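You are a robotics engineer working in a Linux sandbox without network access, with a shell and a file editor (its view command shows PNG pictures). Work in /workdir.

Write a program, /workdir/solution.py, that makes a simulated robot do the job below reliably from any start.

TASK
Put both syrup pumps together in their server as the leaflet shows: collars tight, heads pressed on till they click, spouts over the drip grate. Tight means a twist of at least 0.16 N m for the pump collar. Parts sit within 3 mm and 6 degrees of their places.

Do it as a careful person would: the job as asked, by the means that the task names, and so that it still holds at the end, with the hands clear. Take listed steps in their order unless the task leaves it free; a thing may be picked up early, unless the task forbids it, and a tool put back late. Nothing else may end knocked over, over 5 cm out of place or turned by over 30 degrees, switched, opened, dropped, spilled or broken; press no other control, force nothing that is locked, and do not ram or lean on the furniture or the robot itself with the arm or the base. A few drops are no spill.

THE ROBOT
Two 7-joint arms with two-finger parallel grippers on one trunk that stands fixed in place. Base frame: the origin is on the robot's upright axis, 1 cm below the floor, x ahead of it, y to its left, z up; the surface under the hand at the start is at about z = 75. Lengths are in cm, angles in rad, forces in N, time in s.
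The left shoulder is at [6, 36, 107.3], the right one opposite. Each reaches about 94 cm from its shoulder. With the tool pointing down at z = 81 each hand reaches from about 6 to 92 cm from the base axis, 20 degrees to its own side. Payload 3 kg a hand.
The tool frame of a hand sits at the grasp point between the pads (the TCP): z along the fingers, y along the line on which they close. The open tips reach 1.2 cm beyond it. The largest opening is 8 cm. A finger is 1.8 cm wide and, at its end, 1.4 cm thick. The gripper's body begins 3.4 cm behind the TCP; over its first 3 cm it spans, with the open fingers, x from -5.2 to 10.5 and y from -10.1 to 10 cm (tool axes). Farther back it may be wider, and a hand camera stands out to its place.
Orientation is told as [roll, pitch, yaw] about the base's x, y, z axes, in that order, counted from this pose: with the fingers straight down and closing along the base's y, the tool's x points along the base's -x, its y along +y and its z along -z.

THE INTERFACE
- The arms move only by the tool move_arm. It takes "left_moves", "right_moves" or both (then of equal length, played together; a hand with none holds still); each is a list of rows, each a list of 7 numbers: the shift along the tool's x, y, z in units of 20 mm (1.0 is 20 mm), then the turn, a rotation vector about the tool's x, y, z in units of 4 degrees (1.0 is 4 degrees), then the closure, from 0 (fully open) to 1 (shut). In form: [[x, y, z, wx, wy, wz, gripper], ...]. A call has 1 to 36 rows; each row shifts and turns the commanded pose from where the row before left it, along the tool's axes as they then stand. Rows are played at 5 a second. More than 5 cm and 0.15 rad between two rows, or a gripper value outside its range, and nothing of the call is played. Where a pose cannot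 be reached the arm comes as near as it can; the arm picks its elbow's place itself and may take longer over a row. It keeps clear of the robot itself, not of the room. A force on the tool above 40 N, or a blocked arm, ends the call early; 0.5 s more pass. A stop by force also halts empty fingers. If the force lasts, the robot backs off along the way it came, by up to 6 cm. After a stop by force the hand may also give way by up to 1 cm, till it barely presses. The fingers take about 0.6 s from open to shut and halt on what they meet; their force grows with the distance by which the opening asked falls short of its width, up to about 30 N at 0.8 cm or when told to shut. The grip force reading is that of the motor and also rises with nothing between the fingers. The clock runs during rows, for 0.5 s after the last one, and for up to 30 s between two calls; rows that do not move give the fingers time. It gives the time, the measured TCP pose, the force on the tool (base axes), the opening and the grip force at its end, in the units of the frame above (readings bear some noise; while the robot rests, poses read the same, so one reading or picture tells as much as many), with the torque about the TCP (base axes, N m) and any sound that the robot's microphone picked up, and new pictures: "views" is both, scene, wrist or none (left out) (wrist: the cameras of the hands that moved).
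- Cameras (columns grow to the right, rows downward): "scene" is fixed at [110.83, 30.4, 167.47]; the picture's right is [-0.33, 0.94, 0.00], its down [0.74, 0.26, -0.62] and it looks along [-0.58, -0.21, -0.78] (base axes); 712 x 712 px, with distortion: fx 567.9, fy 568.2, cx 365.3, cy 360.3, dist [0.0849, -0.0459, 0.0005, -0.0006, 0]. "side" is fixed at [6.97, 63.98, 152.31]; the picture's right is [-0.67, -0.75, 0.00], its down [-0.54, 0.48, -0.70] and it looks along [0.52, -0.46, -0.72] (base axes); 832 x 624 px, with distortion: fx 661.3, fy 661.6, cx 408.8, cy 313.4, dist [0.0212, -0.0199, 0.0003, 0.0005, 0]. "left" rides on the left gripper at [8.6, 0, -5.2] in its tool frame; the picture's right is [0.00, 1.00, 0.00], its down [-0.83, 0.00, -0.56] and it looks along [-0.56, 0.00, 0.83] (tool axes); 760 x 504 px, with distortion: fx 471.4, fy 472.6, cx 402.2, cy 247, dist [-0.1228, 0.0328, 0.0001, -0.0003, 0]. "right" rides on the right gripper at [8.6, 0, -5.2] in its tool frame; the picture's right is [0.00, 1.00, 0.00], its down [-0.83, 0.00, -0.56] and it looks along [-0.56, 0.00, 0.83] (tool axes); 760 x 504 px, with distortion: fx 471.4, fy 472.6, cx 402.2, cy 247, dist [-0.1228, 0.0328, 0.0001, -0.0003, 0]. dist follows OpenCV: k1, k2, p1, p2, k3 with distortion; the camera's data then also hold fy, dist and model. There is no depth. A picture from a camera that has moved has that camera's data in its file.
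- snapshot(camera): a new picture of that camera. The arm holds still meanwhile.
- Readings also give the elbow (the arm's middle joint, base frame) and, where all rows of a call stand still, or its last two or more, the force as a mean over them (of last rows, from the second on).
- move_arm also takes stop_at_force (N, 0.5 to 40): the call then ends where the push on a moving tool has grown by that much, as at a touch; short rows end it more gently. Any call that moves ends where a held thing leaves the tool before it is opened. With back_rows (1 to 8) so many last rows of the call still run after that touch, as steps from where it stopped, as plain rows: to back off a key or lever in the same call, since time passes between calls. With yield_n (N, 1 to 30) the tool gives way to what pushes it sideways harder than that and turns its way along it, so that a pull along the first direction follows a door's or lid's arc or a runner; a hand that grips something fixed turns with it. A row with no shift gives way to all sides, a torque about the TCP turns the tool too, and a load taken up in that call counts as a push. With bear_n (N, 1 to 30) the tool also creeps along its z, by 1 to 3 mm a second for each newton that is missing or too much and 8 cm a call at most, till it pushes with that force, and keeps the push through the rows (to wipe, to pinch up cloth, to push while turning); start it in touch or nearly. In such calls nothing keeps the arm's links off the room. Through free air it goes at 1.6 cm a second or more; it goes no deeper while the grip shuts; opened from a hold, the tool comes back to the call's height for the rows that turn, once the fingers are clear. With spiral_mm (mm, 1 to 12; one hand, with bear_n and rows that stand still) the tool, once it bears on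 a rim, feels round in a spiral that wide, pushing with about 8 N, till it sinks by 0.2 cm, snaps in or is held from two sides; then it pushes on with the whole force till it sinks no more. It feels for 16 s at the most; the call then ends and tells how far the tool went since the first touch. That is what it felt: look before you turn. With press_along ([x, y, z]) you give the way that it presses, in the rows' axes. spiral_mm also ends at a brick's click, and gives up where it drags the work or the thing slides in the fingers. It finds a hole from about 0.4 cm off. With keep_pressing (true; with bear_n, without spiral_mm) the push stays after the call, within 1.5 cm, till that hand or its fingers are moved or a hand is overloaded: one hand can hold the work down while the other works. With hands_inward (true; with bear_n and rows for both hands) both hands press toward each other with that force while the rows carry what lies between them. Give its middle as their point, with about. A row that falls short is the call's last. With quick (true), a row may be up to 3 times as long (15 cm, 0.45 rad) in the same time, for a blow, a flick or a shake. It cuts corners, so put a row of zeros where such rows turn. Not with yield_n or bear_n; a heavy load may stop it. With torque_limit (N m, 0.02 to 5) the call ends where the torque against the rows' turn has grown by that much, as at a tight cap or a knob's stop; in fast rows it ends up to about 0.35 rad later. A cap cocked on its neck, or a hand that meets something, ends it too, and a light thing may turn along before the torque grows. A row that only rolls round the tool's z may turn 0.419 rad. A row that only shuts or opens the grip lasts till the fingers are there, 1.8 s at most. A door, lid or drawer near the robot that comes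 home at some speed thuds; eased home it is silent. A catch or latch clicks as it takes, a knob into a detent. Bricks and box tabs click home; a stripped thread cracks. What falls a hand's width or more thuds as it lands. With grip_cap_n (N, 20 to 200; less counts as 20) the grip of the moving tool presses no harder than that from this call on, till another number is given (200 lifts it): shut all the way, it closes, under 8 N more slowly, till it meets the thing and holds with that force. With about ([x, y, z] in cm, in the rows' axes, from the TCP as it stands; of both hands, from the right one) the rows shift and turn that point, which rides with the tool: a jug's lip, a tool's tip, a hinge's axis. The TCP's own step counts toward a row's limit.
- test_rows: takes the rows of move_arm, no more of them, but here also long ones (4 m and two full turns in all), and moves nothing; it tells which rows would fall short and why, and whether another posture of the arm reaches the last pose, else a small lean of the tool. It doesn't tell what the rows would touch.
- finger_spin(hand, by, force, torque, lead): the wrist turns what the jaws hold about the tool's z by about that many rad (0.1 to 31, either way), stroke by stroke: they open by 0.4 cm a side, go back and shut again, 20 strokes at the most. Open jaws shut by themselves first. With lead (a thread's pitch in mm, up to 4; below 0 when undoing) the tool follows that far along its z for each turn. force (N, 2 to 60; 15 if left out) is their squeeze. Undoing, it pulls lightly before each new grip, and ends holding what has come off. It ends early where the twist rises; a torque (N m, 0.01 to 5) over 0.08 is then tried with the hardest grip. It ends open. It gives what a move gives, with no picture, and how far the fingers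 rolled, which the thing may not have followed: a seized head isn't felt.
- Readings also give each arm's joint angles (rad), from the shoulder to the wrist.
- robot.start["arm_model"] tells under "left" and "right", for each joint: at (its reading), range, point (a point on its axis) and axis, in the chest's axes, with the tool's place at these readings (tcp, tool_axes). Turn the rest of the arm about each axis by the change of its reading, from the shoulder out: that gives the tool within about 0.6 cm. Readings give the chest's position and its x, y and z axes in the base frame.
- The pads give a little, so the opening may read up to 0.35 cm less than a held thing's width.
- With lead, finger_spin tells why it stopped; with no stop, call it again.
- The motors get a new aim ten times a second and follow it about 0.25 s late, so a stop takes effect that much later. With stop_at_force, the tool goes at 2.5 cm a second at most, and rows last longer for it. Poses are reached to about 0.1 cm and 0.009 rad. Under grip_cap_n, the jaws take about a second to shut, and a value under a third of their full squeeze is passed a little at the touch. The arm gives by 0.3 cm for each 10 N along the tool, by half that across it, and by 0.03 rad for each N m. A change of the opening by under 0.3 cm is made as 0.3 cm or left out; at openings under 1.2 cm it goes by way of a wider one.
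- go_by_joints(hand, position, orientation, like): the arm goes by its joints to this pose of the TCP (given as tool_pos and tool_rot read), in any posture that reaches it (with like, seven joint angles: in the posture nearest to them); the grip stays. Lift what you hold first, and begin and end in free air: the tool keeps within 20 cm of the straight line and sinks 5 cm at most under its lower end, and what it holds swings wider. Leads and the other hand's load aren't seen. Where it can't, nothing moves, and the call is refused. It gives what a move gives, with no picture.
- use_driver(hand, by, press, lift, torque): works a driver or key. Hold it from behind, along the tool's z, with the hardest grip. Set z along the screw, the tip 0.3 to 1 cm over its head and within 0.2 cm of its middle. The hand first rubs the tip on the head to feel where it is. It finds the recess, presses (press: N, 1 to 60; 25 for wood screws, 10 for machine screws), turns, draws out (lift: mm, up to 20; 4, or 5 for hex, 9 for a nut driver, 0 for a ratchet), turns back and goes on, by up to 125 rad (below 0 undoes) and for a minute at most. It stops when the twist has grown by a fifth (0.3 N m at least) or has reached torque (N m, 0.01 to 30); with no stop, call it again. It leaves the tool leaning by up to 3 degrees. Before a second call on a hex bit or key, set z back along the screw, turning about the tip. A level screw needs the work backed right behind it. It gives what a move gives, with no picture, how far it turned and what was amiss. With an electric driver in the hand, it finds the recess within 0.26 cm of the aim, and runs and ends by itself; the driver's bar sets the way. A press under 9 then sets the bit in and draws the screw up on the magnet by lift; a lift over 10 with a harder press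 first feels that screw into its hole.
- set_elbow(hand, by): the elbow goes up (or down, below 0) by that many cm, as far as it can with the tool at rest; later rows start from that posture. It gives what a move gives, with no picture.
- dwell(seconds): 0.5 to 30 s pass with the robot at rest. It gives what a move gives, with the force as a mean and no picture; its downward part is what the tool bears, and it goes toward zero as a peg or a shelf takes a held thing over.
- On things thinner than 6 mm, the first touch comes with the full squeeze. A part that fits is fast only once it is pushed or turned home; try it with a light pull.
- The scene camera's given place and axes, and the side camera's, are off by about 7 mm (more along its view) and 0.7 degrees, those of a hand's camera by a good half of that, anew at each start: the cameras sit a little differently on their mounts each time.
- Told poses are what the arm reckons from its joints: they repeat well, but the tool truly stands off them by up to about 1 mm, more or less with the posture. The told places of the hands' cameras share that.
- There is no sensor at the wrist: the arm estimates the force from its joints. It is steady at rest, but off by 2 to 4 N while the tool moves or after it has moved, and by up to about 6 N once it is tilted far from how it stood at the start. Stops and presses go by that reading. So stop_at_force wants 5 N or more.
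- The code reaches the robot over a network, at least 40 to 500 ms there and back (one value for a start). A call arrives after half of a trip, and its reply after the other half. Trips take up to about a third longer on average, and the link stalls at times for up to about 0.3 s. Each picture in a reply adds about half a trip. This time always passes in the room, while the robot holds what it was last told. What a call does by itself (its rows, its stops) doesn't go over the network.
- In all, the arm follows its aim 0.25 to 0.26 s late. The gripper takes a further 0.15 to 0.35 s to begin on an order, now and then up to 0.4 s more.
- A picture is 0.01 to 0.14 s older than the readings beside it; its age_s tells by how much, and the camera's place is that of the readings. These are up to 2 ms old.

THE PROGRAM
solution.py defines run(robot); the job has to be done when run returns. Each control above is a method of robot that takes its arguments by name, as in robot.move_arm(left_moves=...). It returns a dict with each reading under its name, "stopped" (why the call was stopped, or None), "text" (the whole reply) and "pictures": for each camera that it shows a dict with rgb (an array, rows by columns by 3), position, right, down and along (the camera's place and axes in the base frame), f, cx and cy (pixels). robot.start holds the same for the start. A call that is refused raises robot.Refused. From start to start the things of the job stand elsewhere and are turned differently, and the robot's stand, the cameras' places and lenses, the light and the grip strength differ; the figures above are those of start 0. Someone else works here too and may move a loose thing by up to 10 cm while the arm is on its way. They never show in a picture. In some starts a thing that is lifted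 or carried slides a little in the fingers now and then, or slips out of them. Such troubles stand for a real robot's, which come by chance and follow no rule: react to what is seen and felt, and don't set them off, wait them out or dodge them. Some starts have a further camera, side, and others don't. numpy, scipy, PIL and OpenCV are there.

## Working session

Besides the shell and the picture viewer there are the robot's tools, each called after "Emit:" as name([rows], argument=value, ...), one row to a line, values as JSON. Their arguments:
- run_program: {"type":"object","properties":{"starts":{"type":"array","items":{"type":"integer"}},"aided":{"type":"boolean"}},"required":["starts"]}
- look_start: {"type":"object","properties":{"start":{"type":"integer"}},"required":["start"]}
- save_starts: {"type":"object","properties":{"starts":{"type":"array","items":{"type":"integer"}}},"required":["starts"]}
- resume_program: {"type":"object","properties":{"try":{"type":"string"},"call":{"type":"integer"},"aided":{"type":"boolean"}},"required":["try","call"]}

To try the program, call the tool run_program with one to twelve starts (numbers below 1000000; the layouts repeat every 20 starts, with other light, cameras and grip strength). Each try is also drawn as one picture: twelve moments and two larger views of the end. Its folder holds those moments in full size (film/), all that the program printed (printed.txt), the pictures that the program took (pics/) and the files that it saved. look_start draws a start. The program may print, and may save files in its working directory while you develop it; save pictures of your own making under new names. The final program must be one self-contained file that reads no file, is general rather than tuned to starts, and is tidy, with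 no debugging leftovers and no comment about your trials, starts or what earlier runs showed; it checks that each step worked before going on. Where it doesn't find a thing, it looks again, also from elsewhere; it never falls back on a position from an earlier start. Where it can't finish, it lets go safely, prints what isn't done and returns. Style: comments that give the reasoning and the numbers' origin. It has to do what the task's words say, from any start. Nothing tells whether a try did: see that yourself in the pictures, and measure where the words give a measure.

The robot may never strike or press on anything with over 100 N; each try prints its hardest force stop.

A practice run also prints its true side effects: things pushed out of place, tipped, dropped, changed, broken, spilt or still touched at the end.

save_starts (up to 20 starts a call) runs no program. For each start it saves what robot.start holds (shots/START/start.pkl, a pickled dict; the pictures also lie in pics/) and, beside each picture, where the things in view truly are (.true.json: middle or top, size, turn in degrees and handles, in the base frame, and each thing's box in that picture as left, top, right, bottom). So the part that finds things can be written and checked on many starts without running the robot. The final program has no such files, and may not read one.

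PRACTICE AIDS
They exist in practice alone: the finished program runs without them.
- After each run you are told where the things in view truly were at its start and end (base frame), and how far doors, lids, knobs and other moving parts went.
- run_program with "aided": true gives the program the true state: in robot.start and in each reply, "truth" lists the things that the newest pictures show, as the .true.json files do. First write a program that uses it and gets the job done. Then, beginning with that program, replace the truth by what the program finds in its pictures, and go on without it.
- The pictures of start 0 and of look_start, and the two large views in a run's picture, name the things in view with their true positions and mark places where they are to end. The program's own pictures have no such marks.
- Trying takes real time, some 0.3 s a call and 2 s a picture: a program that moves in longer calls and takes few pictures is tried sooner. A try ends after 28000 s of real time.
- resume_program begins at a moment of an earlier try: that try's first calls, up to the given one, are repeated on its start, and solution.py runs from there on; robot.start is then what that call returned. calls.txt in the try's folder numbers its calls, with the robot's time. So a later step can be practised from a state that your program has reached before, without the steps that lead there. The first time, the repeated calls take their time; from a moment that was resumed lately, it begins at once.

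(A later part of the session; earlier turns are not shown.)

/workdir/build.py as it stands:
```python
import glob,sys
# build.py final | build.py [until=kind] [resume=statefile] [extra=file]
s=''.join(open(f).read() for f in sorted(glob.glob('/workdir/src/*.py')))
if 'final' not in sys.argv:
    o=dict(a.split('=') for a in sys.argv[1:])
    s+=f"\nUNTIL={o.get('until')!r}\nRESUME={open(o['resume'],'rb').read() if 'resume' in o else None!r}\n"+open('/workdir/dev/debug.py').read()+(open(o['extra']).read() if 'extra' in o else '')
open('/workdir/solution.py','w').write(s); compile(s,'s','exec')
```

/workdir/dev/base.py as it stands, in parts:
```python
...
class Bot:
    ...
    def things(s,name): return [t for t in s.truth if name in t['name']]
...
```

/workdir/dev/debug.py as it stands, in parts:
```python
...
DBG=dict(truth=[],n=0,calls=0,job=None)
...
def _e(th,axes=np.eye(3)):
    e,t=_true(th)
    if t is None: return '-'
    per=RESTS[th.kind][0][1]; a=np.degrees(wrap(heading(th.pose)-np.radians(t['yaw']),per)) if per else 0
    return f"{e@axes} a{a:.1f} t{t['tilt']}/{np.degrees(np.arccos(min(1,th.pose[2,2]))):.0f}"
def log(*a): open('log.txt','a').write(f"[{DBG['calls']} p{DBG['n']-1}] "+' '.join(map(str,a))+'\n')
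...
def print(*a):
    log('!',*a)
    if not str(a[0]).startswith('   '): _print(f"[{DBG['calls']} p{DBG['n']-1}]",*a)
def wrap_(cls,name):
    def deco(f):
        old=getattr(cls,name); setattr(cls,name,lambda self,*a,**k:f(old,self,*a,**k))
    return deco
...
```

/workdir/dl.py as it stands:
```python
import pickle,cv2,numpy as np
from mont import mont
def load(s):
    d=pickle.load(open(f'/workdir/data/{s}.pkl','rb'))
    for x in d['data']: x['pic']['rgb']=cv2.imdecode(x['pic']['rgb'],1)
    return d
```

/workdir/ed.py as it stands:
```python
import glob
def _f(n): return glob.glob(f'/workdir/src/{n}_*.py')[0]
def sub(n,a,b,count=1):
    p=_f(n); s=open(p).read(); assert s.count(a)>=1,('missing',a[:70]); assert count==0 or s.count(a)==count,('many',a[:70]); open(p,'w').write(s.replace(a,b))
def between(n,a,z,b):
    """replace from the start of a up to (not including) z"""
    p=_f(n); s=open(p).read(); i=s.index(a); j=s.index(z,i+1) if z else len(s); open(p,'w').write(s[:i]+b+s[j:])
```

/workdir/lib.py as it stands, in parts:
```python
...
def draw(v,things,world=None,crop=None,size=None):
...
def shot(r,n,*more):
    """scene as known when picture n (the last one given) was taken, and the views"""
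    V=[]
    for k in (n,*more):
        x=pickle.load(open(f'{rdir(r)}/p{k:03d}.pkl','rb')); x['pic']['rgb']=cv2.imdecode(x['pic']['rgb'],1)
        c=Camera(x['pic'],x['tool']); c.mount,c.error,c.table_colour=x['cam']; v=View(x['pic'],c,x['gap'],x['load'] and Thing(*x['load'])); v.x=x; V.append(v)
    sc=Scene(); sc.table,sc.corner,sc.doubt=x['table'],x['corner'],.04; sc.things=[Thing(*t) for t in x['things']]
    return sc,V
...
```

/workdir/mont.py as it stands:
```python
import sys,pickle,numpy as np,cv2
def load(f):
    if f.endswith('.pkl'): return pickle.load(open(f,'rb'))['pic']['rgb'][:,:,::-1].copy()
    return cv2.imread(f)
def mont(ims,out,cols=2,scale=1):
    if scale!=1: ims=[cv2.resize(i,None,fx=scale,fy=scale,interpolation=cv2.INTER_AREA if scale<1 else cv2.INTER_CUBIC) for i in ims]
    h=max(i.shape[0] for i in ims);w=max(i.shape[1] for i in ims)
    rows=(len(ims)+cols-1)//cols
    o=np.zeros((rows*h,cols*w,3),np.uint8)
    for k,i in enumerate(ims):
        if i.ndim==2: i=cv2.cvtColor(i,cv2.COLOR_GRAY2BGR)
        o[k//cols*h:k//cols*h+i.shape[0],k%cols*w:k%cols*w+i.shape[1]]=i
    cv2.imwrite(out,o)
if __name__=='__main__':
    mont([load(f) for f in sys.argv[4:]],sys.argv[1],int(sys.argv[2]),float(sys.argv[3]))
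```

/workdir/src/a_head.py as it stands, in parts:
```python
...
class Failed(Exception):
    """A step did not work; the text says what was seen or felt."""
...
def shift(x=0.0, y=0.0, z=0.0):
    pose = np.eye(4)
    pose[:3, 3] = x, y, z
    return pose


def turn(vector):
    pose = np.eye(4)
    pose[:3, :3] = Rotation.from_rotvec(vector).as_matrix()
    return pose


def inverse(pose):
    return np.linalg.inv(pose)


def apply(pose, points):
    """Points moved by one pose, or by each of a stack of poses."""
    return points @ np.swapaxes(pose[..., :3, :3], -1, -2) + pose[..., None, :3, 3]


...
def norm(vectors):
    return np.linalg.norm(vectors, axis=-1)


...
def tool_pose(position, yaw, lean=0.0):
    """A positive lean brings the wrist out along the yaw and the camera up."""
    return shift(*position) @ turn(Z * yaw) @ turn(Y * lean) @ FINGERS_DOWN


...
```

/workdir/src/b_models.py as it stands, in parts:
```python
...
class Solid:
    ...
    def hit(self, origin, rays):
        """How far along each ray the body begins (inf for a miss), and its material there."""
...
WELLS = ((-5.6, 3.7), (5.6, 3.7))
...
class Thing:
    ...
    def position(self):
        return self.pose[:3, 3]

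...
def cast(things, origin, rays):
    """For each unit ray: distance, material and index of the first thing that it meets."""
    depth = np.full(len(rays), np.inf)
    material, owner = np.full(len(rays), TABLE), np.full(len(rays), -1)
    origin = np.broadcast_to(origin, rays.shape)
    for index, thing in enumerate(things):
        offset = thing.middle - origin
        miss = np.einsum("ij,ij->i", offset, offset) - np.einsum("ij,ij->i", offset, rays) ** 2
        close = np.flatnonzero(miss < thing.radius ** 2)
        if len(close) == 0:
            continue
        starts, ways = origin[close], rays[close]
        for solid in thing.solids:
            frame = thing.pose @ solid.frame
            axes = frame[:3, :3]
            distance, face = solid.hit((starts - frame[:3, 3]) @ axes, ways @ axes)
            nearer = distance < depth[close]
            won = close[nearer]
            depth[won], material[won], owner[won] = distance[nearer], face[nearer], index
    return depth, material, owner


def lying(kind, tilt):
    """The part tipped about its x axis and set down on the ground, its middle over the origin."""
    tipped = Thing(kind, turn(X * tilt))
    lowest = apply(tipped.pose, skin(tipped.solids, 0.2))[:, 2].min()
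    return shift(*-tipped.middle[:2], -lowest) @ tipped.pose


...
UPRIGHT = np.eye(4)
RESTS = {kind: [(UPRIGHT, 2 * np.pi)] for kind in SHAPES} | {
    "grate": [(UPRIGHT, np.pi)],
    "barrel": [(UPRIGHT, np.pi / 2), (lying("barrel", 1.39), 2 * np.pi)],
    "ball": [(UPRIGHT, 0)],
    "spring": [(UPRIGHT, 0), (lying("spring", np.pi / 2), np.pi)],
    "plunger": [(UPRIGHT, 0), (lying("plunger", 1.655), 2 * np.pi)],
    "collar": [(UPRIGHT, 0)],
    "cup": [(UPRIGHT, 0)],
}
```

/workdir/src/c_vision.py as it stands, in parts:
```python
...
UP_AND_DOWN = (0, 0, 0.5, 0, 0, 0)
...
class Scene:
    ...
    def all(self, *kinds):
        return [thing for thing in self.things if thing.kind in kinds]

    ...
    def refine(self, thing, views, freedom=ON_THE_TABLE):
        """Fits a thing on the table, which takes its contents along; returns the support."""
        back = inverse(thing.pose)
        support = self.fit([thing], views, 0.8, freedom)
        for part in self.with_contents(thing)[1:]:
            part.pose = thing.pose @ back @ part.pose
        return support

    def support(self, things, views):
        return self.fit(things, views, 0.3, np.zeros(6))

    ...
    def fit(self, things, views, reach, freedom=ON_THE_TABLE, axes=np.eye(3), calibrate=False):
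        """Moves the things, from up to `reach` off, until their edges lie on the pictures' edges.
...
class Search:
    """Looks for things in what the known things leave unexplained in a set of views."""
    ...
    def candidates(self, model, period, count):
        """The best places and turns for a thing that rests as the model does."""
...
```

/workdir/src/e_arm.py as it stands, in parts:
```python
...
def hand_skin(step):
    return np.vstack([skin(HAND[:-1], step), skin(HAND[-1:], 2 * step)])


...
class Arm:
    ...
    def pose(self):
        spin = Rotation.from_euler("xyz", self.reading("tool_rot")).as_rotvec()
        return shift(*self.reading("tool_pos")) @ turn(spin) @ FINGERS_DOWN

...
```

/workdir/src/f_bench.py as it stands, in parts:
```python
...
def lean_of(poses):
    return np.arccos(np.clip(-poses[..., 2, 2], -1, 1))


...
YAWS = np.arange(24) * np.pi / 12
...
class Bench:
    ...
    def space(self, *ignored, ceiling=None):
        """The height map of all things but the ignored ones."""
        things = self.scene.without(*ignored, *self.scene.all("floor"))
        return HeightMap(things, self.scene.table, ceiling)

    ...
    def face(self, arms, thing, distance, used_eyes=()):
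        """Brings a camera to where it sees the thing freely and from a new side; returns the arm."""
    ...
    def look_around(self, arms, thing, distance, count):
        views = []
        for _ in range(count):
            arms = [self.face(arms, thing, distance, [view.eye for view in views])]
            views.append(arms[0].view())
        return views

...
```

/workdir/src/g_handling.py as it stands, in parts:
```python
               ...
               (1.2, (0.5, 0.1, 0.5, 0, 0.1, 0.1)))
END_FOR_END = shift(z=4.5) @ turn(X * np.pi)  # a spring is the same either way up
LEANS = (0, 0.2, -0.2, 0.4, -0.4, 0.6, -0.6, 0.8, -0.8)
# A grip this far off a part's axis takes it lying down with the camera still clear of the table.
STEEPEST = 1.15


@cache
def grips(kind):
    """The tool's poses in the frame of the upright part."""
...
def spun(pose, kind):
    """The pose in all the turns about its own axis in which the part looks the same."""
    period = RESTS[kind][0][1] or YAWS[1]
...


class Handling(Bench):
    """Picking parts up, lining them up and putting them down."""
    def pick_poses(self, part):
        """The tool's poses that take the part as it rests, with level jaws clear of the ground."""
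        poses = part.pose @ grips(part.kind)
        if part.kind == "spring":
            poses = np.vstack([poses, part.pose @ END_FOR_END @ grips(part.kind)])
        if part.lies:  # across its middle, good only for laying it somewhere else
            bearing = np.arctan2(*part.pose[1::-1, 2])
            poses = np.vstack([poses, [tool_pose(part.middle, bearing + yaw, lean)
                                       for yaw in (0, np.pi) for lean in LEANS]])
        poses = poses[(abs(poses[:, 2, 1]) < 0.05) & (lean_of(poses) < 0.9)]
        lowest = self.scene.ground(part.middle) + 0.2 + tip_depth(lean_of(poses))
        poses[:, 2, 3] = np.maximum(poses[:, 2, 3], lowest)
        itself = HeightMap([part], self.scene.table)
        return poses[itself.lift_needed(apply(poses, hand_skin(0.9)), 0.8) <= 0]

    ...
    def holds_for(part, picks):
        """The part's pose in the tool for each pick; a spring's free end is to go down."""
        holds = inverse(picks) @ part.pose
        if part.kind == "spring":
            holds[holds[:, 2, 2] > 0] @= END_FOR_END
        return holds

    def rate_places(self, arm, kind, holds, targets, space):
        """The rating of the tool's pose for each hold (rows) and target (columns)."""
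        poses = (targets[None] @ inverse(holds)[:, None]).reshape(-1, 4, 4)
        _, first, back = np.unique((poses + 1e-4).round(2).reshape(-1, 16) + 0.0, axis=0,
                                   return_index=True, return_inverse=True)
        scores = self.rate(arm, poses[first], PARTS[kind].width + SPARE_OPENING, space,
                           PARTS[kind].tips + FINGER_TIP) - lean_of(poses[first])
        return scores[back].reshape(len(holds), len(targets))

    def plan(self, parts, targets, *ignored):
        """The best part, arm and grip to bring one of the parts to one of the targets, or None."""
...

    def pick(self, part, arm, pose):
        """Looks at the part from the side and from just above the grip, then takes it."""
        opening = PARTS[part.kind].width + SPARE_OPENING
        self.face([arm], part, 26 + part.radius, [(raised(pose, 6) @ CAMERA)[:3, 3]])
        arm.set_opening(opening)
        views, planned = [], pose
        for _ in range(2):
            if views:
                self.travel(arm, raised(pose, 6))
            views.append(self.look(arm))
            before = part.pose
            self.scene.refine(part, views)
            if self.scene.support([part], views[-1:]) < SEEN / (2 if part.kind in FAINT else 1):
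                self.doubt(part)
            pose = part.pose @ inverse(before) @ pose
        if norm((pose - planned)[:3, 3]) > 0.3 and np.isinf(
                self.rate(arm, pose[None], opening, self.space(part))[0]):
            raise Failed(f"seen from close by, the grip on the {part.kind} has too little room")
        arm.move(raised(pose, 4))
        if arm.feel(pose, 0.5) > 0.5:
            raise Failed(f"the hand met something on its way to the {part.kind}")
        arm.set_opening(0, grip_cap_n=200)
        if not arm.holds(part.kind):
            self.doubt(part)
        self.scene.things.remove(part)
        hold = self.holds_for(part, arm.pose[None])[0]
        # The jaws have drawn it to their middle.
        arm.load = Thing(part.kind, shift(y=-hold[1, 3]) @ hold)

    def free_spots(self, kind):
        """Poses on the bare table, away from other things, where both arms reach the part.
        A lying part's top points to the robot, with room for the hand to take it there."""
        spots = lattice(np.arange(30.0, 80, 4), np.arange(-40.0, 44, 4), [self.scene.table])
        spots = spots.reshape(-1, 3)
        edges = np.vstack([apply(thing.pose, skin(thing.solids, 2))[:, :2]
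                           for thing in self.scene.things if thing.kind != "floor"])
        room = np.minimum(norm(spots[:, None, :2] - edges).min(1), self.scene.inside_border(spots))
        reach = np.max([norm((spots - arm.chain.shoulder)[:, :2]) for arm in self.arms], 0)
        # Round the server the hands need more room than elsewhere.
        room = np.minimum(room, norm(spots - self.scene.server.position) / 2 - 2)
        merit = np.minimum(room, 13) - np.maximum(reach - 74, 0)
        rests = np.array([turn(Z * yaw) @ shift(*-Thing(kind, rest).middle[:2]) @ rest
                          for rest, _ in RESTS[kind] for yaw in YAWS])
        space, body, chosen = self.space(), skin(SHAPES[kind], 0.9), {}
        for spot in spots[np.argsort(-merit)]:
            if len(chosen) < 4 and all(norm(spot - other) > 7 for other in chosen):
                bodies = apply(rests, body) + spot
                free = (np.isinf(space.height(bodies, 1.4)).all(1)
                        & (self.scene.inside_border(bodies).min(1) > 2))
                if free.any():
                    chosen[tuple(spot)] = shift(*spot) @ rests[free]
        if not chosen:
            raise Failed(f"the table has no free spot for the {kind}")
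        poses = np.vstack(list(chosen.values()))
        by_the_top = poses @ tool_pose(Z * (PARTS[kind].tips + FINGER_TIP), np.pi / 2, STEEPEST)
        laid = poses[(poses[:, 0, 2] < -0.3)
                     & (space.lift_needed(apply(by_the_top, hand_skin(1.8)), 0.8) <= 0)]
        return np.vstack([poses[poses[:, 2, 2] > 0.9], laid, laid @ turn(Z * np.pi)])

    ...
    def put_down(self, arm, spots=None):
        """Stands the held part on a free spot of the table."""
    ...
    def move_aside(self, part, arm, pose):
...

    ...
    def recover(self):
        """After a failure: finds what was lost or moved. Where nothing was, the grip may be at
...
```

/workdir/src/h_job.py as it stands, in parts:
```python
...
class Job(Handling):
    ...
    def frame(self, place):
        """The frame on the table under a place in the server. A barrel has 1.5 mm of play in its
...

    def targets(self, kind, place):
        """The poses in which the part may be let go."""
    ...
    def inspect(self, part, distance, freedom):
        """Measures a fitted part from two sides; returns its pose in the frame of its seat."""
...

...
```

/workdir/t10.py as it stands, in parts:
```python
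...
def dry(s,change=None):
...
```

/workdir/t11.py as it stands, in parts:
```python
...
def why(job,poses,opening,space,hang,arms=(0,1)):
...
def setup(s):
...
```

```bash
cd /workdir && cut -c1-170 runs/026_start*/log.txt | grep -v '  \.' | head -60; grep -l "no longer between" runs/*/printed.txt | head -20
```

```text
[2 p1] table 74.54312462382417
[2 p1] ===== grate (0, -5.9) 568.6
[2 p1] ===== barrel (-5.6, 3.7) 568.6
[2 p1] ===== barrel (5.6, 3.7) 568.6
[2 p1] ===== ball (-5.6, 3.7) 568.6
[2 p1] ===== ball (5.6, 3.7) 568.6
[2 p1] ===== spring (-5.6, 3.7) 568.6
[2 p1] ===== spring (5.6, 3.7) 568.6
[2 p1] ===== plunger (-5.6, 3.7) 568.6
[2 p1] ===== plunger (5.6, 3.7) 568.6
[2 p1] ===== collar (-5.6, 3.7) 568.6
[2 p1] pick collar left [64.07 42.21 74.54] lean 0.0 
[16 p3] picked collar [-0.01  0.07  0.06] a0.0 t0/0 42.1
[21 p4] server [0.07 0.01 0.05] a0.3 t0/0 [-0.02  0.05  0.06] a0.3 t0/0 0.84
[21 p4] load collar None [-0.05  0.07 -0.01] a0.0 t0/0 -> [ 0.03  0.09 -0.04] a0.0 t0/0
[24 p5] server [0.04 0.   0.05] a0.3 t0/0 [-0.05  0.04  0.06] a0.3 t0/0 0.83
[24 p5] load collar None [ 0.02  0.05 -0.03] a0.0 t0/0 -> [ 0.03  0.05 -0.03] a0.0 t0/0
[34 p7] server [-0.02 -0.04  0.06] a0.3 t0/0 [ 0.   -0.03  0.06] a0.3 t0/0 0.79
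[34 p7] inspect collar [ 0.   -0.    0.88] [0.   0.   1.57] [ 0.02 -0.03  0.02] a0.0 t0/0 [12.56 14.76]
[39 p8] server [-0.05  0.08  0.02] a0.3 t0/0 [-0.06  0.07  0.03] a0.3 t0/0 0.87
[126 p8] !    strokes 16 -0.65 [-0.05 -0.04  0.04 -0.03  0.01 -0.01  0.09  0.12 -0.01  0.02  0.2   0.09  0.35  0.1   0.28  0.02  0.43]
[136 p10] server [0.15 0.03 0.01] a0.3 t0/0 [ 0.17 -0.02  0.01] a0.2 t0/0 0.8
[136 p10] inspect collar [0.   0.   0.19] [0.   0.   1.57] [0.15 0.03 0.24] a0.0 t0/0 [11.66 13.86]
[144 p11] server [-0.02  0.03  0.05] a0.3 t0/0 [-0.08 -0.    0.01] a0.2 t0/0 0.87
[179 p22] ! sign 1 cap 200 -0.03 -0.10(2) -0.18 -0.36(3) -0.33 -0.44(6) -0.27 -0.37(8) -0.32 -0.30(11) -0.52 -0.48(13) -0.47 -0.42(15) -0.42 -0.21(18) -0.27 -0.32(20) -0.
[179 p22] ===== collar (5.6, 3.7) 861.9
[179 p22] pick collar left [49.19 34.45 74.54] lean 0.2 
[192 p24] picked collar [-0.02  0.06  0.05] a0.0 t0/0 42.1
[193 p24] ! collar: the collar is no longer between the fingers
[204 p27] pick collar left [45.61 35.48 74.54] lean 0.2 
[215 p29] picked collar - 42.0
[220 p30] server [-0.05 -0.01  0.06] a0.3 t0/0 [ 0.02 -0.05  0.06] a0.4 t0/0 0.92
[220 p30] load collar None [ 0.15 -0.05 -0.01] a0.0 t179/0 -> [ 0.33 -0.04 -0.52] a0.0 t179/5
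[223 p31] server [-0.04  0.01  0.06] a0.3 t0/0 [ 0.03 -0.02  0.06] a0.4 t0/0 0.92
[223 p31] load collar None [ 0.27  0.06 -0.43] a0.0 t175/0 -> [ 0.27  0.06 -0.42] a0.0 t175/0
[237 p33] server [ 0.02 -0.04  0.05] a0.3 t0/0 [0.08 0.03 0.05] a0.2 t0/0 0.78
[237 p33] inspect collar [0.   0.   1.43] [0.   0.   1.57] [ 0.14  0.04 -0.32] a0.0 t180/0 [13.46 15.66]
[243 p34] server [ 0.01 -0.    0.07] a0.3 t0/0 [-0.04  0.07  0.06] a0.2 t0/0 0.88
[430 p34] ! collar: the collar does not come tight
[437 p36] server [-0.01 -0.04  0.06] a0.3 t0/0 [0.05 0.03 0.05] a0.3 t0/0 0.81
[437 p36] inspect collar [0.   0.   1.58] [0.   0.   1.57] [ 0.16  0.14 -0.17] a0.0 t180/0 [13.46 15.66]
[443 p37] server [-0.    0.02  0.06] a0.3 t0/0 [-0.05  0.1   0.05] a0.3 t0/0 0.88
[635 p37] ! collar: the collar does not come tight
[642 p39] server [ 0.   -0.03  0.05] a0.3 t0/0 [0.06 0.04 0.05] a0.3 t0/0 0.81
[642 p39] inspect collar [0.   0.   1.61] [0.   0.   1.57] [ 0.16  0.05 -0.15] a0.0 t180/0 [13.46 15.66]
[648 p40] server [-0.01  0.02  0.06] a0.3 t0/0 [-0.05  0.09  0.04] a0.3 t0/0 0.88
[845 p40] ! collar: the collar does not come tight
[852 p42] server [ 0.02 -0.05  0.05] a0.3 t0/0 [ 0.07 -0.05  0.05] a0.3 t0/0 0.83
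[852 p42] inspect collar [0.   0.   1.59] [0.   0.   1.57] [ 0.15 -0.05 -0.17] a0.0 t180/0 [13.46 15.66]
[858 p43] server [0.01 0.02 0.07] a0.3 t0/0 [0.01 0.06 0.1 ] a0.3 t0/0 0.88
[1050 p43] ! collar: the collar does not come tight
[1057 p45] server [ 0.02 -0.04  0.05] a0.3 t0/0 [0.04 0.03 0.06] a0.3 t0/0 0.83
[1057 p45] inspect collar [0.   0.   1.63] [0.   0.   1.57] [ 0.08  0.04 -0.13] a0.0 t180/0 [13.46 15.66]
[1063 p46] server [-0.    0.03  0.07] a0.3 t0/0 [-0.06  0.07  0.04] a0.3 t0/0 0.87
[1260 p46] ! collar: the collar does not come tight
[1267 p48] server [ 0.04 -0.05  0.04] a0.3 t0/0 [0.04 0.03 0.06] a0.3 t0/0 0.82
[1267 p48] inspect collar [0.   0.   1.73] [0.   0.   1.57] [-0.03  0.03 -0.03] a0.0 t180/0 [13.46 15.66]
[1273 p49] server [-0.02  0.01  0.05] a0.3 t0/0 [-0.07  0.04  0.03] a0.3 t0/0 0.87
[1475 p49] ! collar: the collar does not come tight
[1482 p51] server [-0.   -0.03  0.06] a0.2 t0/0 [0.05 0.03 0.05] a0.2 t0/0 0.83
runs/019_start0/printed.txt
runs/020_start4/printed.txt
runs/025_start0/printed.txt
runs/025_start8/printed.txt
runs/026_start4/printed.txt
```

```bash
cd /workdir && cat > t20.py <<'E'
from lib import *
ims=[]
for ns,pos in (((23,24),(49.19,34.45)),((25,26,27,28,29),(45.61,35.48))):
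  for n in ns:
    sc,(v,)=shot('026_4',n); t=Thing('collar',shift(*pos,74.54))
    ims.append(draw(v,[],None,t,330))
sc,(v,)=shot('026_4',33); t=[t for t in sc.all('collar') if t.fitted==WELLS[1]][0]; ims.append(draw(v,[],None,t,330))
mont(ims,'v/a.png',4,1)
E
python3 t20.py; grep -n "def mont" -A8 dl.py
```

```text
(no output)
```

View /workdir/v/a.png

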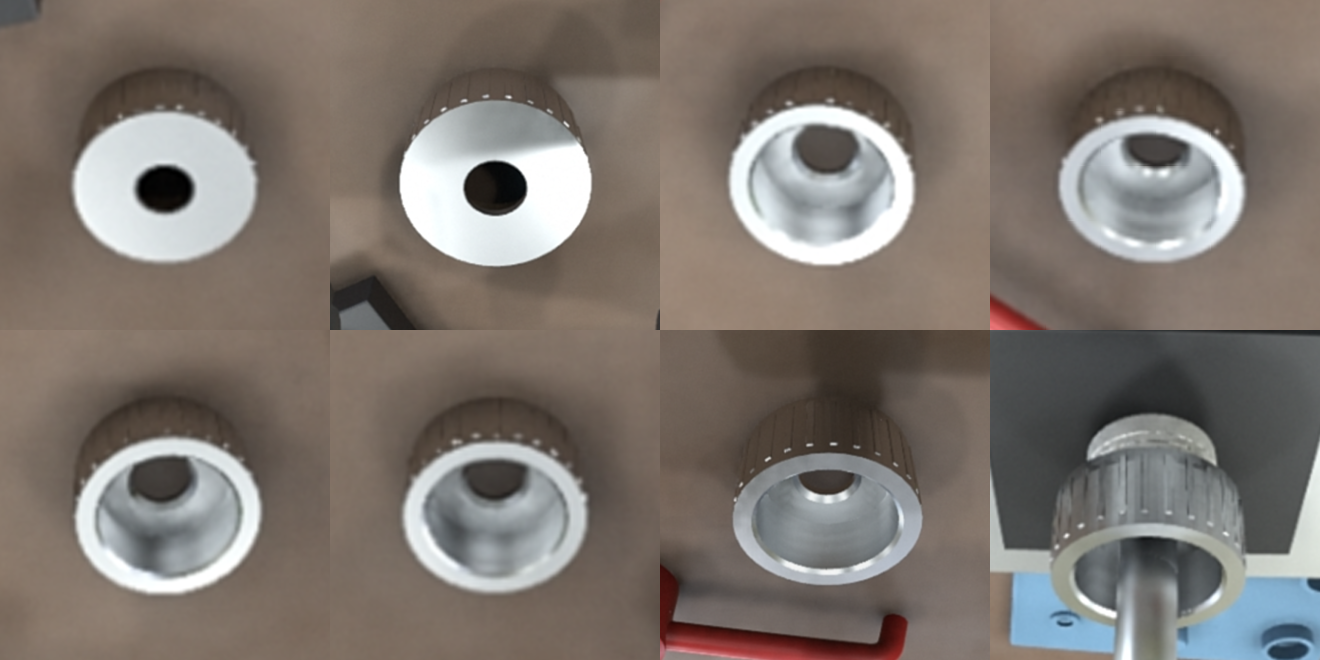

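```bash
cd /workdir && cp -r src src_bak1 && cat > e.py <<'E'
from ed import *
sub('b','''    "collar": [(UPRIGHT, 0)],
''','''    "collar": [(UPRIGHT, 0), (lying("collar", np.pi / 2), 2 * np.pi), (lying("collar", np.pi), 0)],
''')
sub('b','''            distance, face = solid.hit((starts - frame[:3, 3]) @ axes, ways @ axes)
''','''            distance, face = solid.hit((starts - frame[:3, 3]) @ axes, ways @ axes)
            if thing.lies:
                face[face == STEEL] = MIRROR
''')
sub('b','''def lying(kind, tilt):''','''@cache
def lying(kind, tilt):''')
sub('g','''END_FOR_END = shift(z=4.5) @ turn(X * np.pi)  # a spring is the same either way up
''','''# These have the same outline either way up, and for the spring either way will do.
END_FOR_END = {kind: lying(kind, np.pi) for kind in ("spring", "collar")}
''')
sub('g','''        if part.kind == "spring":
            poses = np.vstack([poses, part.pose @ END_FOR_END @ grips(part.kind)])''','''        if part.kind in END_FOR_END:
            poses = np.vstack([poses, part.pose @ END_FOR_END[part.kind] @ grips(part.kind)])''')
sub('g','''            holds[holds[:, 2, 2] > 0] @= END_FOR_END
''','''            holds[holds[:, 2, 2] > 0] @= END_FOR_END["spring"]
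        if part.kind == "collar":  # it is round, so it can be tipped about any line of the jaws
            holds = np.array([hold @ turn(Z * np.arctan2(*hold[1, 1::-1])) for hold in holds])
''')
E
python3 e.py; cat > t21.py <<'E'
from lib import *
import re
print(END_FOR_END)
for f in sorted(glob.glob('runs/02[56]*/log.txt')):
    r=f[5:8]+'_'+f.split('start')[1].split('/')[0]; o=[]
    for m in re.finditer(r'pick collar \w+ \[(.*?)\].*?p(\d+)\] picked collar',open(f).read(),re.S):
        n=int(m[2]); sc,V=shot(r,n-1,n); pos=np.array(m[1].split(),float); c=min(sc.all('collar'),key=lambda t:norm(t.position-pos))
        for vs in (V[:1],V):
            sc.refine(c,vs); a=sc.support([c],vs); c.pose=c.pose@END_FOR_END['collar']; b=sc.support([c],vs); c.pose=c.pose@END_FOR_END['collar']; o.append(f'{a:.2f}/{b:.2f}')
    print(r,*o)
sc,V=shot('026_4',25,26,27); c=[t for t in sc.all('collar') if not t.fitted][0]; sc.things.remove(c); S=Search(sc,V,c.position[:2],(16,16))
for rest,per in RESTS['collar']:
    print([(round(float(s),2),round(float(sc.fit([t],V,.8)),2),t.middle) for s,t in S.candidates(Thing('collar',rest),per,3)])
E
python3 t21.py 2>&1 | cut -c1-220
```

```text
{'spring': array([[ 1. ,  0. ,  0. ,  0. ],
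       [ 0. , -1. , -0. ,  0. ],
       [ 0. ,  0. , -1. ,  4.5],
       [ 0. ,  0. ,  0. ,  1. ]]), 'collar': array([[ 1.  ,  0.  ,  0.  ,  0.  ],
       [ 0.  , -1.  , -0.  ,  0.  ],
       [ 0.  ,  0.  , -1.  ,  2.21],
       [ 0.  ,  0.  ,  0.  ,  1.  ]])}
025_0 0.73/0.51 0.59/0.41 0.85/0.57 0.76/0.52
025_1 0.65/0.53 0.55/0.41 0.80/0.56 0.48/0.37
025_10 0.66/0.56 0.68/0.48 0.81/0.59 0.65/0.51
025_11 0.74/0.58 0.61/0.43 0.81/0.55 0.67/0.44
025_2
025_5 0.74/0.49 0.68/0.45 0.68/0.44 0.58/0.44
025_6 0.71/0.49 0.56/0.39 0.41/0.28 0.57/0.42
025_7 0.72/0.55 0.72/0.52 0.75/0.59 0.68/0.53
025_8 0.79/0.58 0.81/0.56 0.72/0.52 0.74/0.52 0.72/0.56 0.72/0.50 0.76/0.58 0.72/0.50
025_9
026_4 0.77/0.57 0.75/0.52 0.81/0.58 0.77/0.56 0.72/0.76 0.64/0.74
[(0.55, 0.72, array([45.61, 35.48, 75.64]))]
[(0.4, 0.23, array([45.95, 35.83, 76.84])), (0.4, 0.28, array([45.39, 35.61, 76.84])), (0.4, 0.23, array([45.64, 35.64, 76.84]))]
[(0.58, 0.78, array([45.61, 35.49, 75.65]))]
```

```bash
cd /workdir && cat > e.py <<'E'
from ed import *
sub('b','''@cache
def lying(kind, tilt):''','''def lying(kind, tilt):''')
sub('g','''        if norm((pose - planned)[:3, 3]) > 0.3 and np.isinf(
''','''        if part.kind == "collar":
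            self.check_way_up(part, views)
        if norm((pose - planned)[:3, 3]) > 0.3 and np.isinf(
''')
sub('g','''    def pick(self, part, arm, pose):
''','''    def check_way_up(self, part, views):
        """Only the size of the opening tells a collar's two ends apart, and only from close by."""
        twin = Thing(part.kind, part.pose @ END_FOR_END[part.kind])
        support = self.scene.support([part], views)
        part.pose, twin.pose = twin.pose, part.pose
        if self.scene.support([part], views) > support:
            raise Failed(f"the {part.kind} lies the other way up")
        part.pose = twin.pose

    def pick(self, part, arm, pose):
''')
sub('g','''        twin = Thing(part.kind, part.pose @ END_FOR_END[part.kind])
        support = self.scene.support([part], views)
        part.pose, twin.pose = twin.pose, part.pose
''','''        pose, support = part.pose, self.scene.support([part], views)
        part.pose = pose @ END_FOR_END[part.kind]
''')
sub('g','part.pose = twin.pose','part.pose = pose')
E
python3 e.py
cat > dev/x6.py <<'E'
@wrap_(Handling,'check_way_up')
def _(old,self,part,views):
    p=part.pose; a=self.scene.support([part],views); part.pose=p@END_FOR_END['collar']; b=self.scene.support([part],views); part.pose=p
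    log('wayup',round(a,2),round(b,2),_e(part),'pretend' if DBG.get('pretend') else '')
    if not DBG.get('pretend'): old(self,part,views)
@wrap_(Job,'insert')
def _(old,self,kind,place):
    if kind=='collar' and not DBG.get('flipped'):
        DBG['flipped']=DBG['pretend']=True
        for n,c in enumerate(self.scene.all('collar')):
            c.pose=c.pose@END_FOR_END['collar']
            self.move_aside(*self.plan([c],self.free_spots('collar'))); c=self.scene.things[-1]
            self.look_around(self.arms,c,34,3); log('laid',_e(c))
            if n==0:
                sp=self.free_spots('collar'); sp=sp[sp[:,2,2]>.9]; pl=self.plan([c],sp); self.pick(*pl); self.put_down(pl[1],sp); c=self.scene.things[-1]
            self.doubted.add(c)
        DBG['pretend']=False
        self.recover()
        for c in self.scene.all('collar'): log('found',_e(c),c.pose[:3,2])
    old(self,kind,place)
@wrap_(Job,'finish_collar')
def _(old,self,c): self.inspect(c,22,UP_AND_DOWN)
E
grep -H "===== collar (-" runs/025_start*/log.txt | cut -c1-80; cat t10.py | head -60
```

```text
runs/025_start0/log.txt:[390 p73] ===== collar (-5.6, 3.7) 673.9
runs/025_start1/log.txt:[389 p71] ===== collar (-5.6, 3.7) 767.2
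runs/025_start10/log.txt:[392 p76] ===== collar (-5.6, 3.7) 647.2
runs/025_start11/log.txt:[350 p67] ===== collar (-5.6, 3.7) 615.4
runs/025_start5/log.txt:[454 p94] ===== collar (-5.6, 3.7) 737.4
runs/025_start6/log.txt:[378 p72] ===== collar (-5.6, 3.7) 684.9
runs/025_start7/log.txt:[337 p64] ===== collar (-5.6, 3.7) 559.7
runs/025_start8/log.txt:[349 p68] ===== collar (-5.6, 3.7) 640.6
# dry planning on the 20 layouts with an ideal robot
from lib import *
import lib,sys,time
class Fake:
    class Refused(Exception): pass
    def __init__(s,d): s.start=d['start']; s.d=d; s.n=0
    def snapshot(s,camera): return {'pictures':{camera:[x['pic'] for x in s.d['data'] if x['hand']==camera][0]}}
    move_arm=go_by_joints=dwell=None
def command(self,control,aim,**k):
    self.robot.n+=1; R=self.readings; h=self.hand; self.aim=aim
    R[h+'_tool_pos']=aim[:3,3]; R[h+'_tool_rot']=Rotation.from_matrix((aim@FINGERS_DOWN)[:3,:3]).as_euler('xyz')
    R[h+'_finger_gap']=self.opening or getattr(self,'w',0); q,sl=self.chain.solve(aim[None]); R[h+'_joint angles']=q[0]; R[h+'_ft_torque']=[0,0,.5*(self.opening==0)]
    if sl[0]<0: print('   UNREACHABLE',aim[:3,3])
Arm.command=command; Arm.holds=lambda s,k:True
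class V0:
    def __init__(s,a): s.tool=a.pose; s.eye=(a.pose@CAMERA)[:3,3]
Arm.view=lambda s:V0(s); Scene.vanished=lambda s,v:[]; Scene.fit=lambda *a,**k:1; Handling.measure_load=lambda *a:1
p0=Handling.pick; LOG=[]
def pick(s,part,arm,pose): arm.w=PARTS[part.kind].width; LOG.append(f'{part.kind[:3]}{arm.hand[0].upper()}{lean_of(pose):.1f}'); p0(s,part,arm,pose)
Handling.pick=pick
_p=print
lib.print=lambda *a,**k:None if str(a[0]).startswith('   ') else _p(*a,**k)
r0=Job.press; Job.press=lambda s,*a:r0(s,*a)*0
s0=Job.plan_stroke
def ps(s,*a): r=s0(s,*a); LOG.append(f'[{r[0].hand[0]}{len(r[1])}]'); return r
Job.plan_stroke=ps
Job.look_into_bore=lambda s,p:s.approach(p,[[looking(s.frame(p.fitted)[:3,3]+Z*33.35,0,y,l)] for l in (.3,.6,.85) for y in YAWS],0)
l0=Job.locate_grate
def lg(s,g): l0(s,g); s.k=getattr(s,'k',0)+1; return s.k>1
Job.locate_grate=lg
def dry(s,change=None):
    d,cams,V,sc=restore(s); t0=time.time(); LOG.clear()
    if change: change(sc)
    def fe(self): self.survey(); self.scene=sc
    Bench.find_everything=fe; r=Fake(d); run(r); print(s,' '.join(LOG),r.n,'calls',round(time.time()-t0),'s',flush=True)
if __name__=='__main__':
    for s in map(int,sys.argv[1:]): dry(s)
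```

```bash
cd /workdir && python3 build.py until=head resume=runs/025_start7/state337.pkl extra=dev/x6.py
```

```text
(no output)
```

Emit:
resume_program(try="025_start7", call=337, aided=true)

```text
start 7: the program crashed; ended at 560 s after 2 calls; force stops 0; side effects: sy plunger1 is still touched; picture: runs/027_start7/film.png
truly, at the start (base frame, cm): syrup server middle [54.1, 4.2, 79.7], turned -92.0 degrees; drip grate middle [35.4, 0.0, 75.0], turned -96.0 degrees; pump barrel middle [69.9, 23.5, 79.9], turned 108.0 degrees; valve ball middle [50.7, -35.2, 74.9], turned 172.0 degrees; pump spring middle [44.2, -11.5, 76.3], turned -167.0 degrees; pump plunger middle [58.4, -24.7, 79.3], turned 88.0 degrees; pump barrel middle [72.8, 38.2, 79.9], turned 152.0 degrees; valve ball middle [52.3, -39.1, 74.9], turned -140.0 degrees; pump spring middle [63.6, -36.2, 75.2], turned -158.0 degrees; pump plunger middle [35.1, -30.9, 78.5], turned -130.0 degrees; pump collar middle [72.1, -0.9, 75.2], turned -170.0 degrees; pump head middle [46.5, 32.3, 75.4], turned 157.0 degrees; pump collar middle [56.8, 23.9, 75.2], turned -17.0 degrees; pump head middle [36.4, 33.6, 75.4], turned 14.0 degrees; drying board middle [54.3, -24.3, 75.1], turned -97.0 degrees; syrup pump leaflet middle [85.7, -25.5, 87.3], turned -93.0 degrees
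truly, at the end (base frame, cm): syrup server middle [54.1, 4.2, 79.7], turned -92.0 degrees; drip grate middle [48.2, 4.4, 75.9], turned -92.0 degrees; pump barrel middle [57.9, 9.7, 81.7], turned 88.0 degrees; valve ball middle [57.6, -1.5, 77.9], turned -152.0 degrees; pump spring middle [57.8, 9.7, 81.5], turned -170.0 degrees; pump plunger middle [58.0, 9.7, 88.2], turned 117.0 degrees; pump barrel middle [57.6, -1.6, 81.7], turned 178.0 degrees; valve ball middle [58.0, 9.8, 77.9], turned -142.0 degrees; pump spring middle [57.5, -1.6, 81.5], turned -72.0 degrees; pump plunger middle [57.6, -1.6, 88.1], turned -133.0 degrees; pump collar middle [72.1, -0.9, 75.2], turned -170.0 degrees; pump head middle [46.5, 32.3, 75.4], turned 157.0 degrees; pump collar middle [56.8, 23.9, 75.2], turned -17.0 degrees; pump head middle [36.4, 33.6, 75.4], turned 14.0 degrees; drying board middle [54.3, -24.3, 75.1], turned -97.0 degrees; syrup pump leaflet middle [85.7, -25.5, 87.3], turned -93.0 degrees
truly, parts that move: breakfast box right front ear turns from 90 (shut) to 0 (open) degrees: -0 at the start, -0 to -0 on the way, -0 at the end; breakfast box inner wall turns from 90 (shut) to 0 (open) degrees: 0 at the start, 0 to 0 on the way, 0 at the end
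Traceback (most recent call last):
  File "solution.py", line 1957, in run
    job.complete(*steps[0])
    ~~~~~~~~~~~~^^^^^^^^^^^
  File "solution.py", line 1994, in <lambda>
    old=getattr(cls,name); setattr(cls,name,lambda self,*a,**k:f(old,self,*a,**k))
                                                               ~^^^^^^^^^^^^^^^^^
  File "solution.py", line 2040, in _
    old(self,kind,place)
    ~~~^^^^^^^^^^^^^^^^^
  File "solution.py", line 1938, in complete
    self.insert(kind, place)
    ~~~~~~~~~~~^^^^^^^^^^^^^
  File "solution.py", line 1994, in <lambda>
    old=getattr(cls,name); setattr(cls,name,lambda self,*a,**k:f(old,self,*a,**k))
                                                               ~^^^^^^^^^^^^^^^^^
  File "solution.py", line 2062, in _
    self.move_aside(*self.plan([c],self.free_spots('collar'))); c=self.scene.things[-1]
    ~~~~~~~~~~~~~~~^^^^^^^^^^^^^^^^^^^^^^^^^^^^^^^^^^^^^^^^^^^
TypeError: <run_path>.Handling.move_aside() argument after * must be an iterable, not NoneType
```

```bash
cd /workdir && cat > t22.py <<'E'
from t11 import *
job,sc=setup(7); r=pickle.load(open('runs/025_start7/state337.pkl','rb')); sc.things=[Thing(*t) for t in r['things']]; sc.table=r['table']
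for c in sc.all('collar'):
    c.pose=c.pose@END_FOR_END['collar']; P=job.pick_poses(c); print(len(P),lean_of(P)[::24]); why(job,P[-48:],5.9,job.space(c),1.6)
    sp=job.free_spots('collar'); print(len(sp),(sp[:,2,2]<.5).sum())
    H=job.holds_for(c,P[-48::24]); print(H)
    for h in H:
        T=sp[sp[:,2,2]<.5]@inverse(h); print(lean_of(T)[::10]); why(job,T[lean_of(T)<1],5.9,job.space(c),1.6)
for l in (-.4,-.6,-.8,.8,1,1.15): print(l,apply(tool_pose((0,0,0),0,l),hand_skin(.9))[:,2].min())
E
python3 t22.py 2>&1 | cut -c1-160 | head -70
```

```text
216 [0.  0.2 0.2 0.4 0.4 0.6 0.6 0.8 0.8]
left 
 slack 889999765xxxxx5678999888xxxxxxxxx2346789997655xx 
 above 999998765xxxx25678999999x000xxxxx1346899987653xx 
 hand  xxx99808998xxxxxxxxxxxxxxxxxxxxxxxxxxxxxxxxxxxxx 
 fore  9999999999989999998xx0x99999998xx0x9999999999998 
 tips  999999999999999999999999999999999999999999999999
right 
 slack xxxxxxxxxx25531xxxx64xxx111x02464xxxxxxxxxxxxx00 
 above xxxxxxxxxx47742xxxx663xx442x025863xxxxxxxxxxxx23 
 hand  xxx99808998xxxxxxxxxxxxxxxxxxxxxxxxxxxxxxxxxxxxx 
 fore  9xxxx9999x9999x9999xxx9999x9999xxx999xxxx9999x99 
 tips  999999999999999999999999999999999999999999999999
168 72
[[[-0.   -0.7  -0.72  0.24]
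  [ 1.   -0.    0.    0.  ]
  [-0.   -0.72  0.7  -0.23]
  [ 0.    0.    0.    1.  ]]

 [[-0.   -0.7   0.72 -0.24]
  [ 1.   -0.    0.   -0.  ]
  [ 0.    0.72  0.7  -0.23]
  [ 0.    0.    0.    1.  ]]]
[0.77 0.77 0.77 0.77 2.37 2.37 2.37 2.37]
left 
 slack 344566654467789986xxx467886345677765 
 above 234677654467899998xxx479997245787654 
 hand  xxxxxxxxxxxxxxxxxxxxxxxxxxxxxxxxxxxx 
 fore  999999999999999999999999999999999999 
 tips  999999999999999999899999988489999884
right 
 slack 688764xxx567776543456665443689987764 
 above 799974xxx456787542456776432899998764 
 hand  xxxxxxxxxxxxxxxxxxxxxxxxxxxxxxxxxxxx 
 fore  999999999999999999999999999999999999 
 tips  999999999999999999899999988489999884
[2.37 2.37 2.37 2.37 0.77 0.77 0.77 0.77]
left 
 slack 777777654667789986xxx467886999987765 
 above 778877654667899998xxx479997999987654 
 hand  xx0x4x242982x2xxxx888888889xxxxxxxxx 
 fore  999999999999999999999999999999999999 
 tips  999999999999999999899999988489999884
right 
 slack 688764xxx567789999456777777689987766 
 above 799974xxx456789999456778877899998766 
 hand  xx0x4x242982x2xxxx888888889xxxxxxxxx 
 fore  999999999999999999999999999999999999 
 tips  999999999999999999899999988489999884
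216 [0.  0.2 0.2 0.4 0.4 0.6 0.6 0.8 0.8]
left 
 slack xxxx2565xxx035663xxxxxxxx00xxxxxxxxxxxxx256531xx 
 above xxxx4775xxx035874xxxxxxx34321xxxxxxxxxxx478631x0 
 hand  xxxxxxxxxxxxxxxxxxxxxxxxxxxxxxxxxxxxxxxxxxxxxxxx 
 fore  999x9840x4xxxxxxxx999248xxxxxx999248999x9840x4xx 
 tips  998889999999999988899999999988899999998889999999
right 
 slack xxxxxxxx466420xxx5763xxxxxx135763xxxxxxxxxxxxxxx 
 above xxxxxxx0588530xxx6775xxx30x136875xxxxxxxxxx01234 
 hand  xxxxxxxxxxxxxxxxxxxxxxxxxxxxxxxxxxxxxxxxxxxxxxxx 
 fore  994998xxxxxxx9x409999999x9x409999999994998xxxxxx 
 tips  998889999999999988899999999988899999998889999999
168 72
[[[-0.   -0.7  -0.72  0.24]
  [ 1.   -0.    0.   -0.  ]
  [-0.   -0.72  0.7  -0.23]
  [ 0.    0.    0.    1.  ]]

 [[-0.   -0.7   0.72 -0.24]
  [ 1.   -0.    0.   -0.  ]
```

```bash
cd /workdir && cat > e.py <<'E'
from ed import *
sub('g','''        if part.kind in END_FOR_END:
            poses = np.vstack([poses, part.pose @ END_FOR_END[part.kind] @ grips(part.kind)])''','''        if part.kind == "spring":
            poses = np.vstack([poses, part.pose @ END_FOR_END["spring"] @ grips(part.kind)])
        if part.kind == "collar" and part.pose[2, 2] < -0.7:
            poses = np.array([shift(*part.middle) @ turn(Z * yaw) @ TIPPING_GRIP for yaw in YAWS])''')
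sub('g','(lean_of(poses) < 0.9)]','(lean_of(poses) < 1)]')
sub('g','''STEEPEST = 1.15
''','''STEEPEST = 1.15
# An upturned collar is first laid on its side. Held like this, about its middle, that quarter turn
# keeps the hand's back 0.6 cm over the table at its start, and the camera at its end.
TIPPING_GRIP = tool_pose((0.5, 0, 1.25), 0, 0.95)
''')
E
python3 e.py; cat > t22.py <<'E'
from t11 import *
for s in map(int,sys.argv[1:]):
  for mode in ('inv',):
    def ch(sc):
        for c in sc.all('collar'): c.pose=c.pose@END_FOR_END['collar']
    Handling.check_way_up=lambda *a:0
    dry(s,ch)
E
(python3 t22.py 7 2 11 > o1.txt 2>&1 & python3 t22.py 4 1 5 > o2.txt 2>&1; wait); cat o1.txt o2.txt | cut -c1-260
```

```text
collar: the collar was put down to be taken anew
collar: no hand can get at the collar
collar: no hand can get at the collar
collar: no hand can get at the collar
collar: no hand can get at the collar
collar: no hand can get at the collar
collar: no hand can get at the collar
collar: no hand can get at the collar
collar: no hand can get at the collar
Stopped: the collar could not be fitted. Not done: collar, head, head.
7 graR0.4 barL0.0 barL0.0 balR0.2 balR0.2 sprL0.0 sprR0.4 pluR0.0 pluL0.0 colL1.0 colR0.4 [l14] 282 calls 25 s
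grate: the grate was put down to be taken anew
collar: the collar was put down to be taken anew
collar: the collar was put down to be taken anew
Both pumps are put together.
2 graR0.2 graL0.2 barL0.0 barL0.0 balL0.0 balR0.0 sprL0.0 sprL0.6 pluR0.0 pluR0.0 colL0.9 colR0.8 [l18] colL1.0 colR0.8 [l14] heaR0.2 heaL0.4 407 calls 27 s
collar: the collar was put down to be taken anew
collar: the collar was put down to be taken anew
collar: the collar was put down to be taken anew
Both pumps are put together.
11 graL0.4 barL0.0 barL0.2 balL0.0 balL0.2 sprL0.0 pluL0.0 sprL0.4 pluL0.0 pluL0.2 colL1.0 colL0.8 [l8] colL1.0 colL0.0 colL0.4 [l7] heaL0.2 heaL0.4 385 calls 29 s
collar: the collar was put down to be taken anew
collar: the collar was put down to be taken anew
Both pumps are put together.
4 graL0.4 barL0.0 barL0.0 balL0.0 balL0.0 sprL0.0 sprL0.6 pluL0.0 pluR0.0 colL1.0 colR0.8 [l16] colL1.0 colR0.8 [l17] heaL0.2 heaL0.2 383 calls 27 s
collar: the collar was put down to be taken anew
collar: the collar was put down to be taken anew
collar: the collar was put down to be taken anew
collar: the collar was put down to be taken anew
Both pumps are put together.
1 graL0.2 barL0.0 barL0.2 balL0.0 balL0.2 sprL0.0 sprL0.0 pluR0.0 pluR0.0 colL1.0 colL0.2 colL0.8 [l18] colL1.0 colL0.2 colL0.8 [r15] heaL0.0 heaR0.2 414 calls 30 s
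plunger: the plunger was put down to be taken anew
collar: no hand can get at the collar
collar: no hand can get at the collar
collar: no hand can get at the collar
collar: no hand can get at the collar
collar: no hand can get at the collar
collar: no hand can get at the collar
collar: no hand can get at the collar
collar: no hand can get at the collar
Stopped: the collar could not be fitted. Not done: collar, collar, head, head.
5 graR0.4 barL0.0 barL0.0 balL0.0 balL0.0 sprR0.0 sprR0.2 pluR0.2 pluR0.0 pluR0.9 231 calls 28 s
```

```bash
cd /workdir && cat > e.py <<'E'
from ed import *
sub('g','''        if part.kind == "spring":
            poses = np.vstack([poses, part.pose @ END_FOR_END["spring"] @ grips(part.kind)])
        if part.kind == "collar" and part.pose[2, 2] < -0.7:
            poses = np.array([shift(*part.middle) @ turn(Z * yaw) @ TIPPING_GRIP for yaw in YAWS])''','''        if part.kind in END_FOR_END:
            poses = np.vstack([poses, part.pose @ END_FOR_END[part.kind] @ grips(part.kind)])
        if part.kind == "collar" and part.pose[2, 2] < -0.9:
            poses = np.vstack([poses, spun(shift(*part.middle), "collar") @ TIPPING_GRIP])''')
sub('g','poses[poses[:, 2, 2] > 0.9], laid','poses[abs(poses[:, 2, 2]) > 0.9], laid')
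sub('g','''        return scores[back].reshape(len(holds), len(targets))
''','''        upturned = targets[:, 2, 2] < -0.9  # only where there is no room to tip it
        return scores[back].reshape(len(holds), len(targets)) - 9 * upturned
''')
E
python3 e.py; (python3 t22.py 7 9 13 > o1.txt 2>&1 & python3 t22.py 5 0 3 > o2.txt 2>&1; wait); cat o1.txt o2.txt | cut -c1-260 | uniq
python3 - <<'E'
s=open('/workdir/dev/x6.py').read()
s=s.replace("sp=self.free_spots('collar'); sp=sp[sp[:,2,2]>.9]; pl=self.plan([c],sp); self.pick(*pl); self.put_down(pl[1],sp); c=self.scene.things[-1]",
"""c.pose=c.pose@END_FOR_END['collar']; sp=self.free_spots('collar'); sp=sp[sp[:,2,2]<-.9]
                P=c.pose@END_FOR_END['collar']@spun(shift(z=1.1),'collar')@TIPPING_GRIP; P=P[(abs(P[:,2,1])<.05)&(lean_of(P)<1)]
                self.pick_poses=lambda p:P; pl=self.plan([c],sp); del self.pick_poses
                self.pick(*pl); self.put_down(pl[1],sp); c=self.scene.things[-1]""")
s=s.replace("            self.move_aside(*self.plan([c],self.free_spots('collar'))); c=self.scene.things[-1]","            while not c.lies: self.move_aside(*self.plan([c],self.free_spots('collar'))); c=self.scene.things[-1]")
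open('/workdir/dev/x6.py','w').write(s)
E
python3 build.py until=head resume=runs/025_start7/state337.pkl extra=dev/x6.py
```

```text
collar: the collar was put down to be taken anew
Both pumps are put together.
7 graR0.4 barL0.0 barL0.0 balR0.2 balR0.2 sprL0.0 sprR0.4 pluR0.0 pluL0.0 colL1.0 colR0.4 [l14] colL0.0 colL1.0 colR0.8 [l16] heaR0.0 heaR0.2 401 calls 36 s
collar: the collar was put down to be taken anew
Both pumps are put together.
9 graL0.4 barL0.0 barL0.0 balL0.0 balR0.0 sprL0.0 sprL0.0 pluL0.0 pluR0.2 colL1.0 colL0.8 [l16] colL1.0 colL0.8 [l16] heaL0.2 heaR0.2 386 calls 32 s
collar: the collar was put down to be taken anew
Both pumps are put together.
13 graR0.2 colR0.0 barL0.0 barL0.0 balL0.0 balL0.2 sprL0.0 sprL0.0 pluL0.0 pluR0.0 colR0.9 colL0.8 [l14] colL1.0 colR0.4 [l17] heaR0.6 heaL0.6 401 calls 43 s
plunger: the plunger was put down to be taken anew
collar: the collar was put down to be taken anew
Stopped: the collar could not be fitted. Not done: collar, collar, head, head.
5 graR0.4 barL0.0 barL0.0 balL0.0 balL0.0 sprR0.0 sprR0.2 pluR0.2 pluR0.0 pluR0.9 colL0.0 colL0.0 colL0.0 colL0.0 colL0.0 colL0.0 colL0.0 colL0.0 348 calls 57 s
collar: the collar was put down to be taken anew
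Both pumps are put together.
0 graR0.2 barL0.0 barL0.0 balR0.0 balR0.0 sprL0.0 sprL0.0 pluR0.0 pluR0.0 colL1.0 colR0.4 [l11] colL1.0 colL0.8 [l16] heaR0.0 heaL0.2 385 calls 34 s
collar: the collar was put down to be taken anew
Both pumps are put together.
3 graR0.4 barL0.0 barL0.2 balR0.0 balR0.2 sprR0.0 sprR0.0 pluR0.0 pluR0.2 colR0.9 colL0.4 [l10] colL1.0 colR0.4 [r13] heaR0.0 heaR0.2 366 calls 34 s
```

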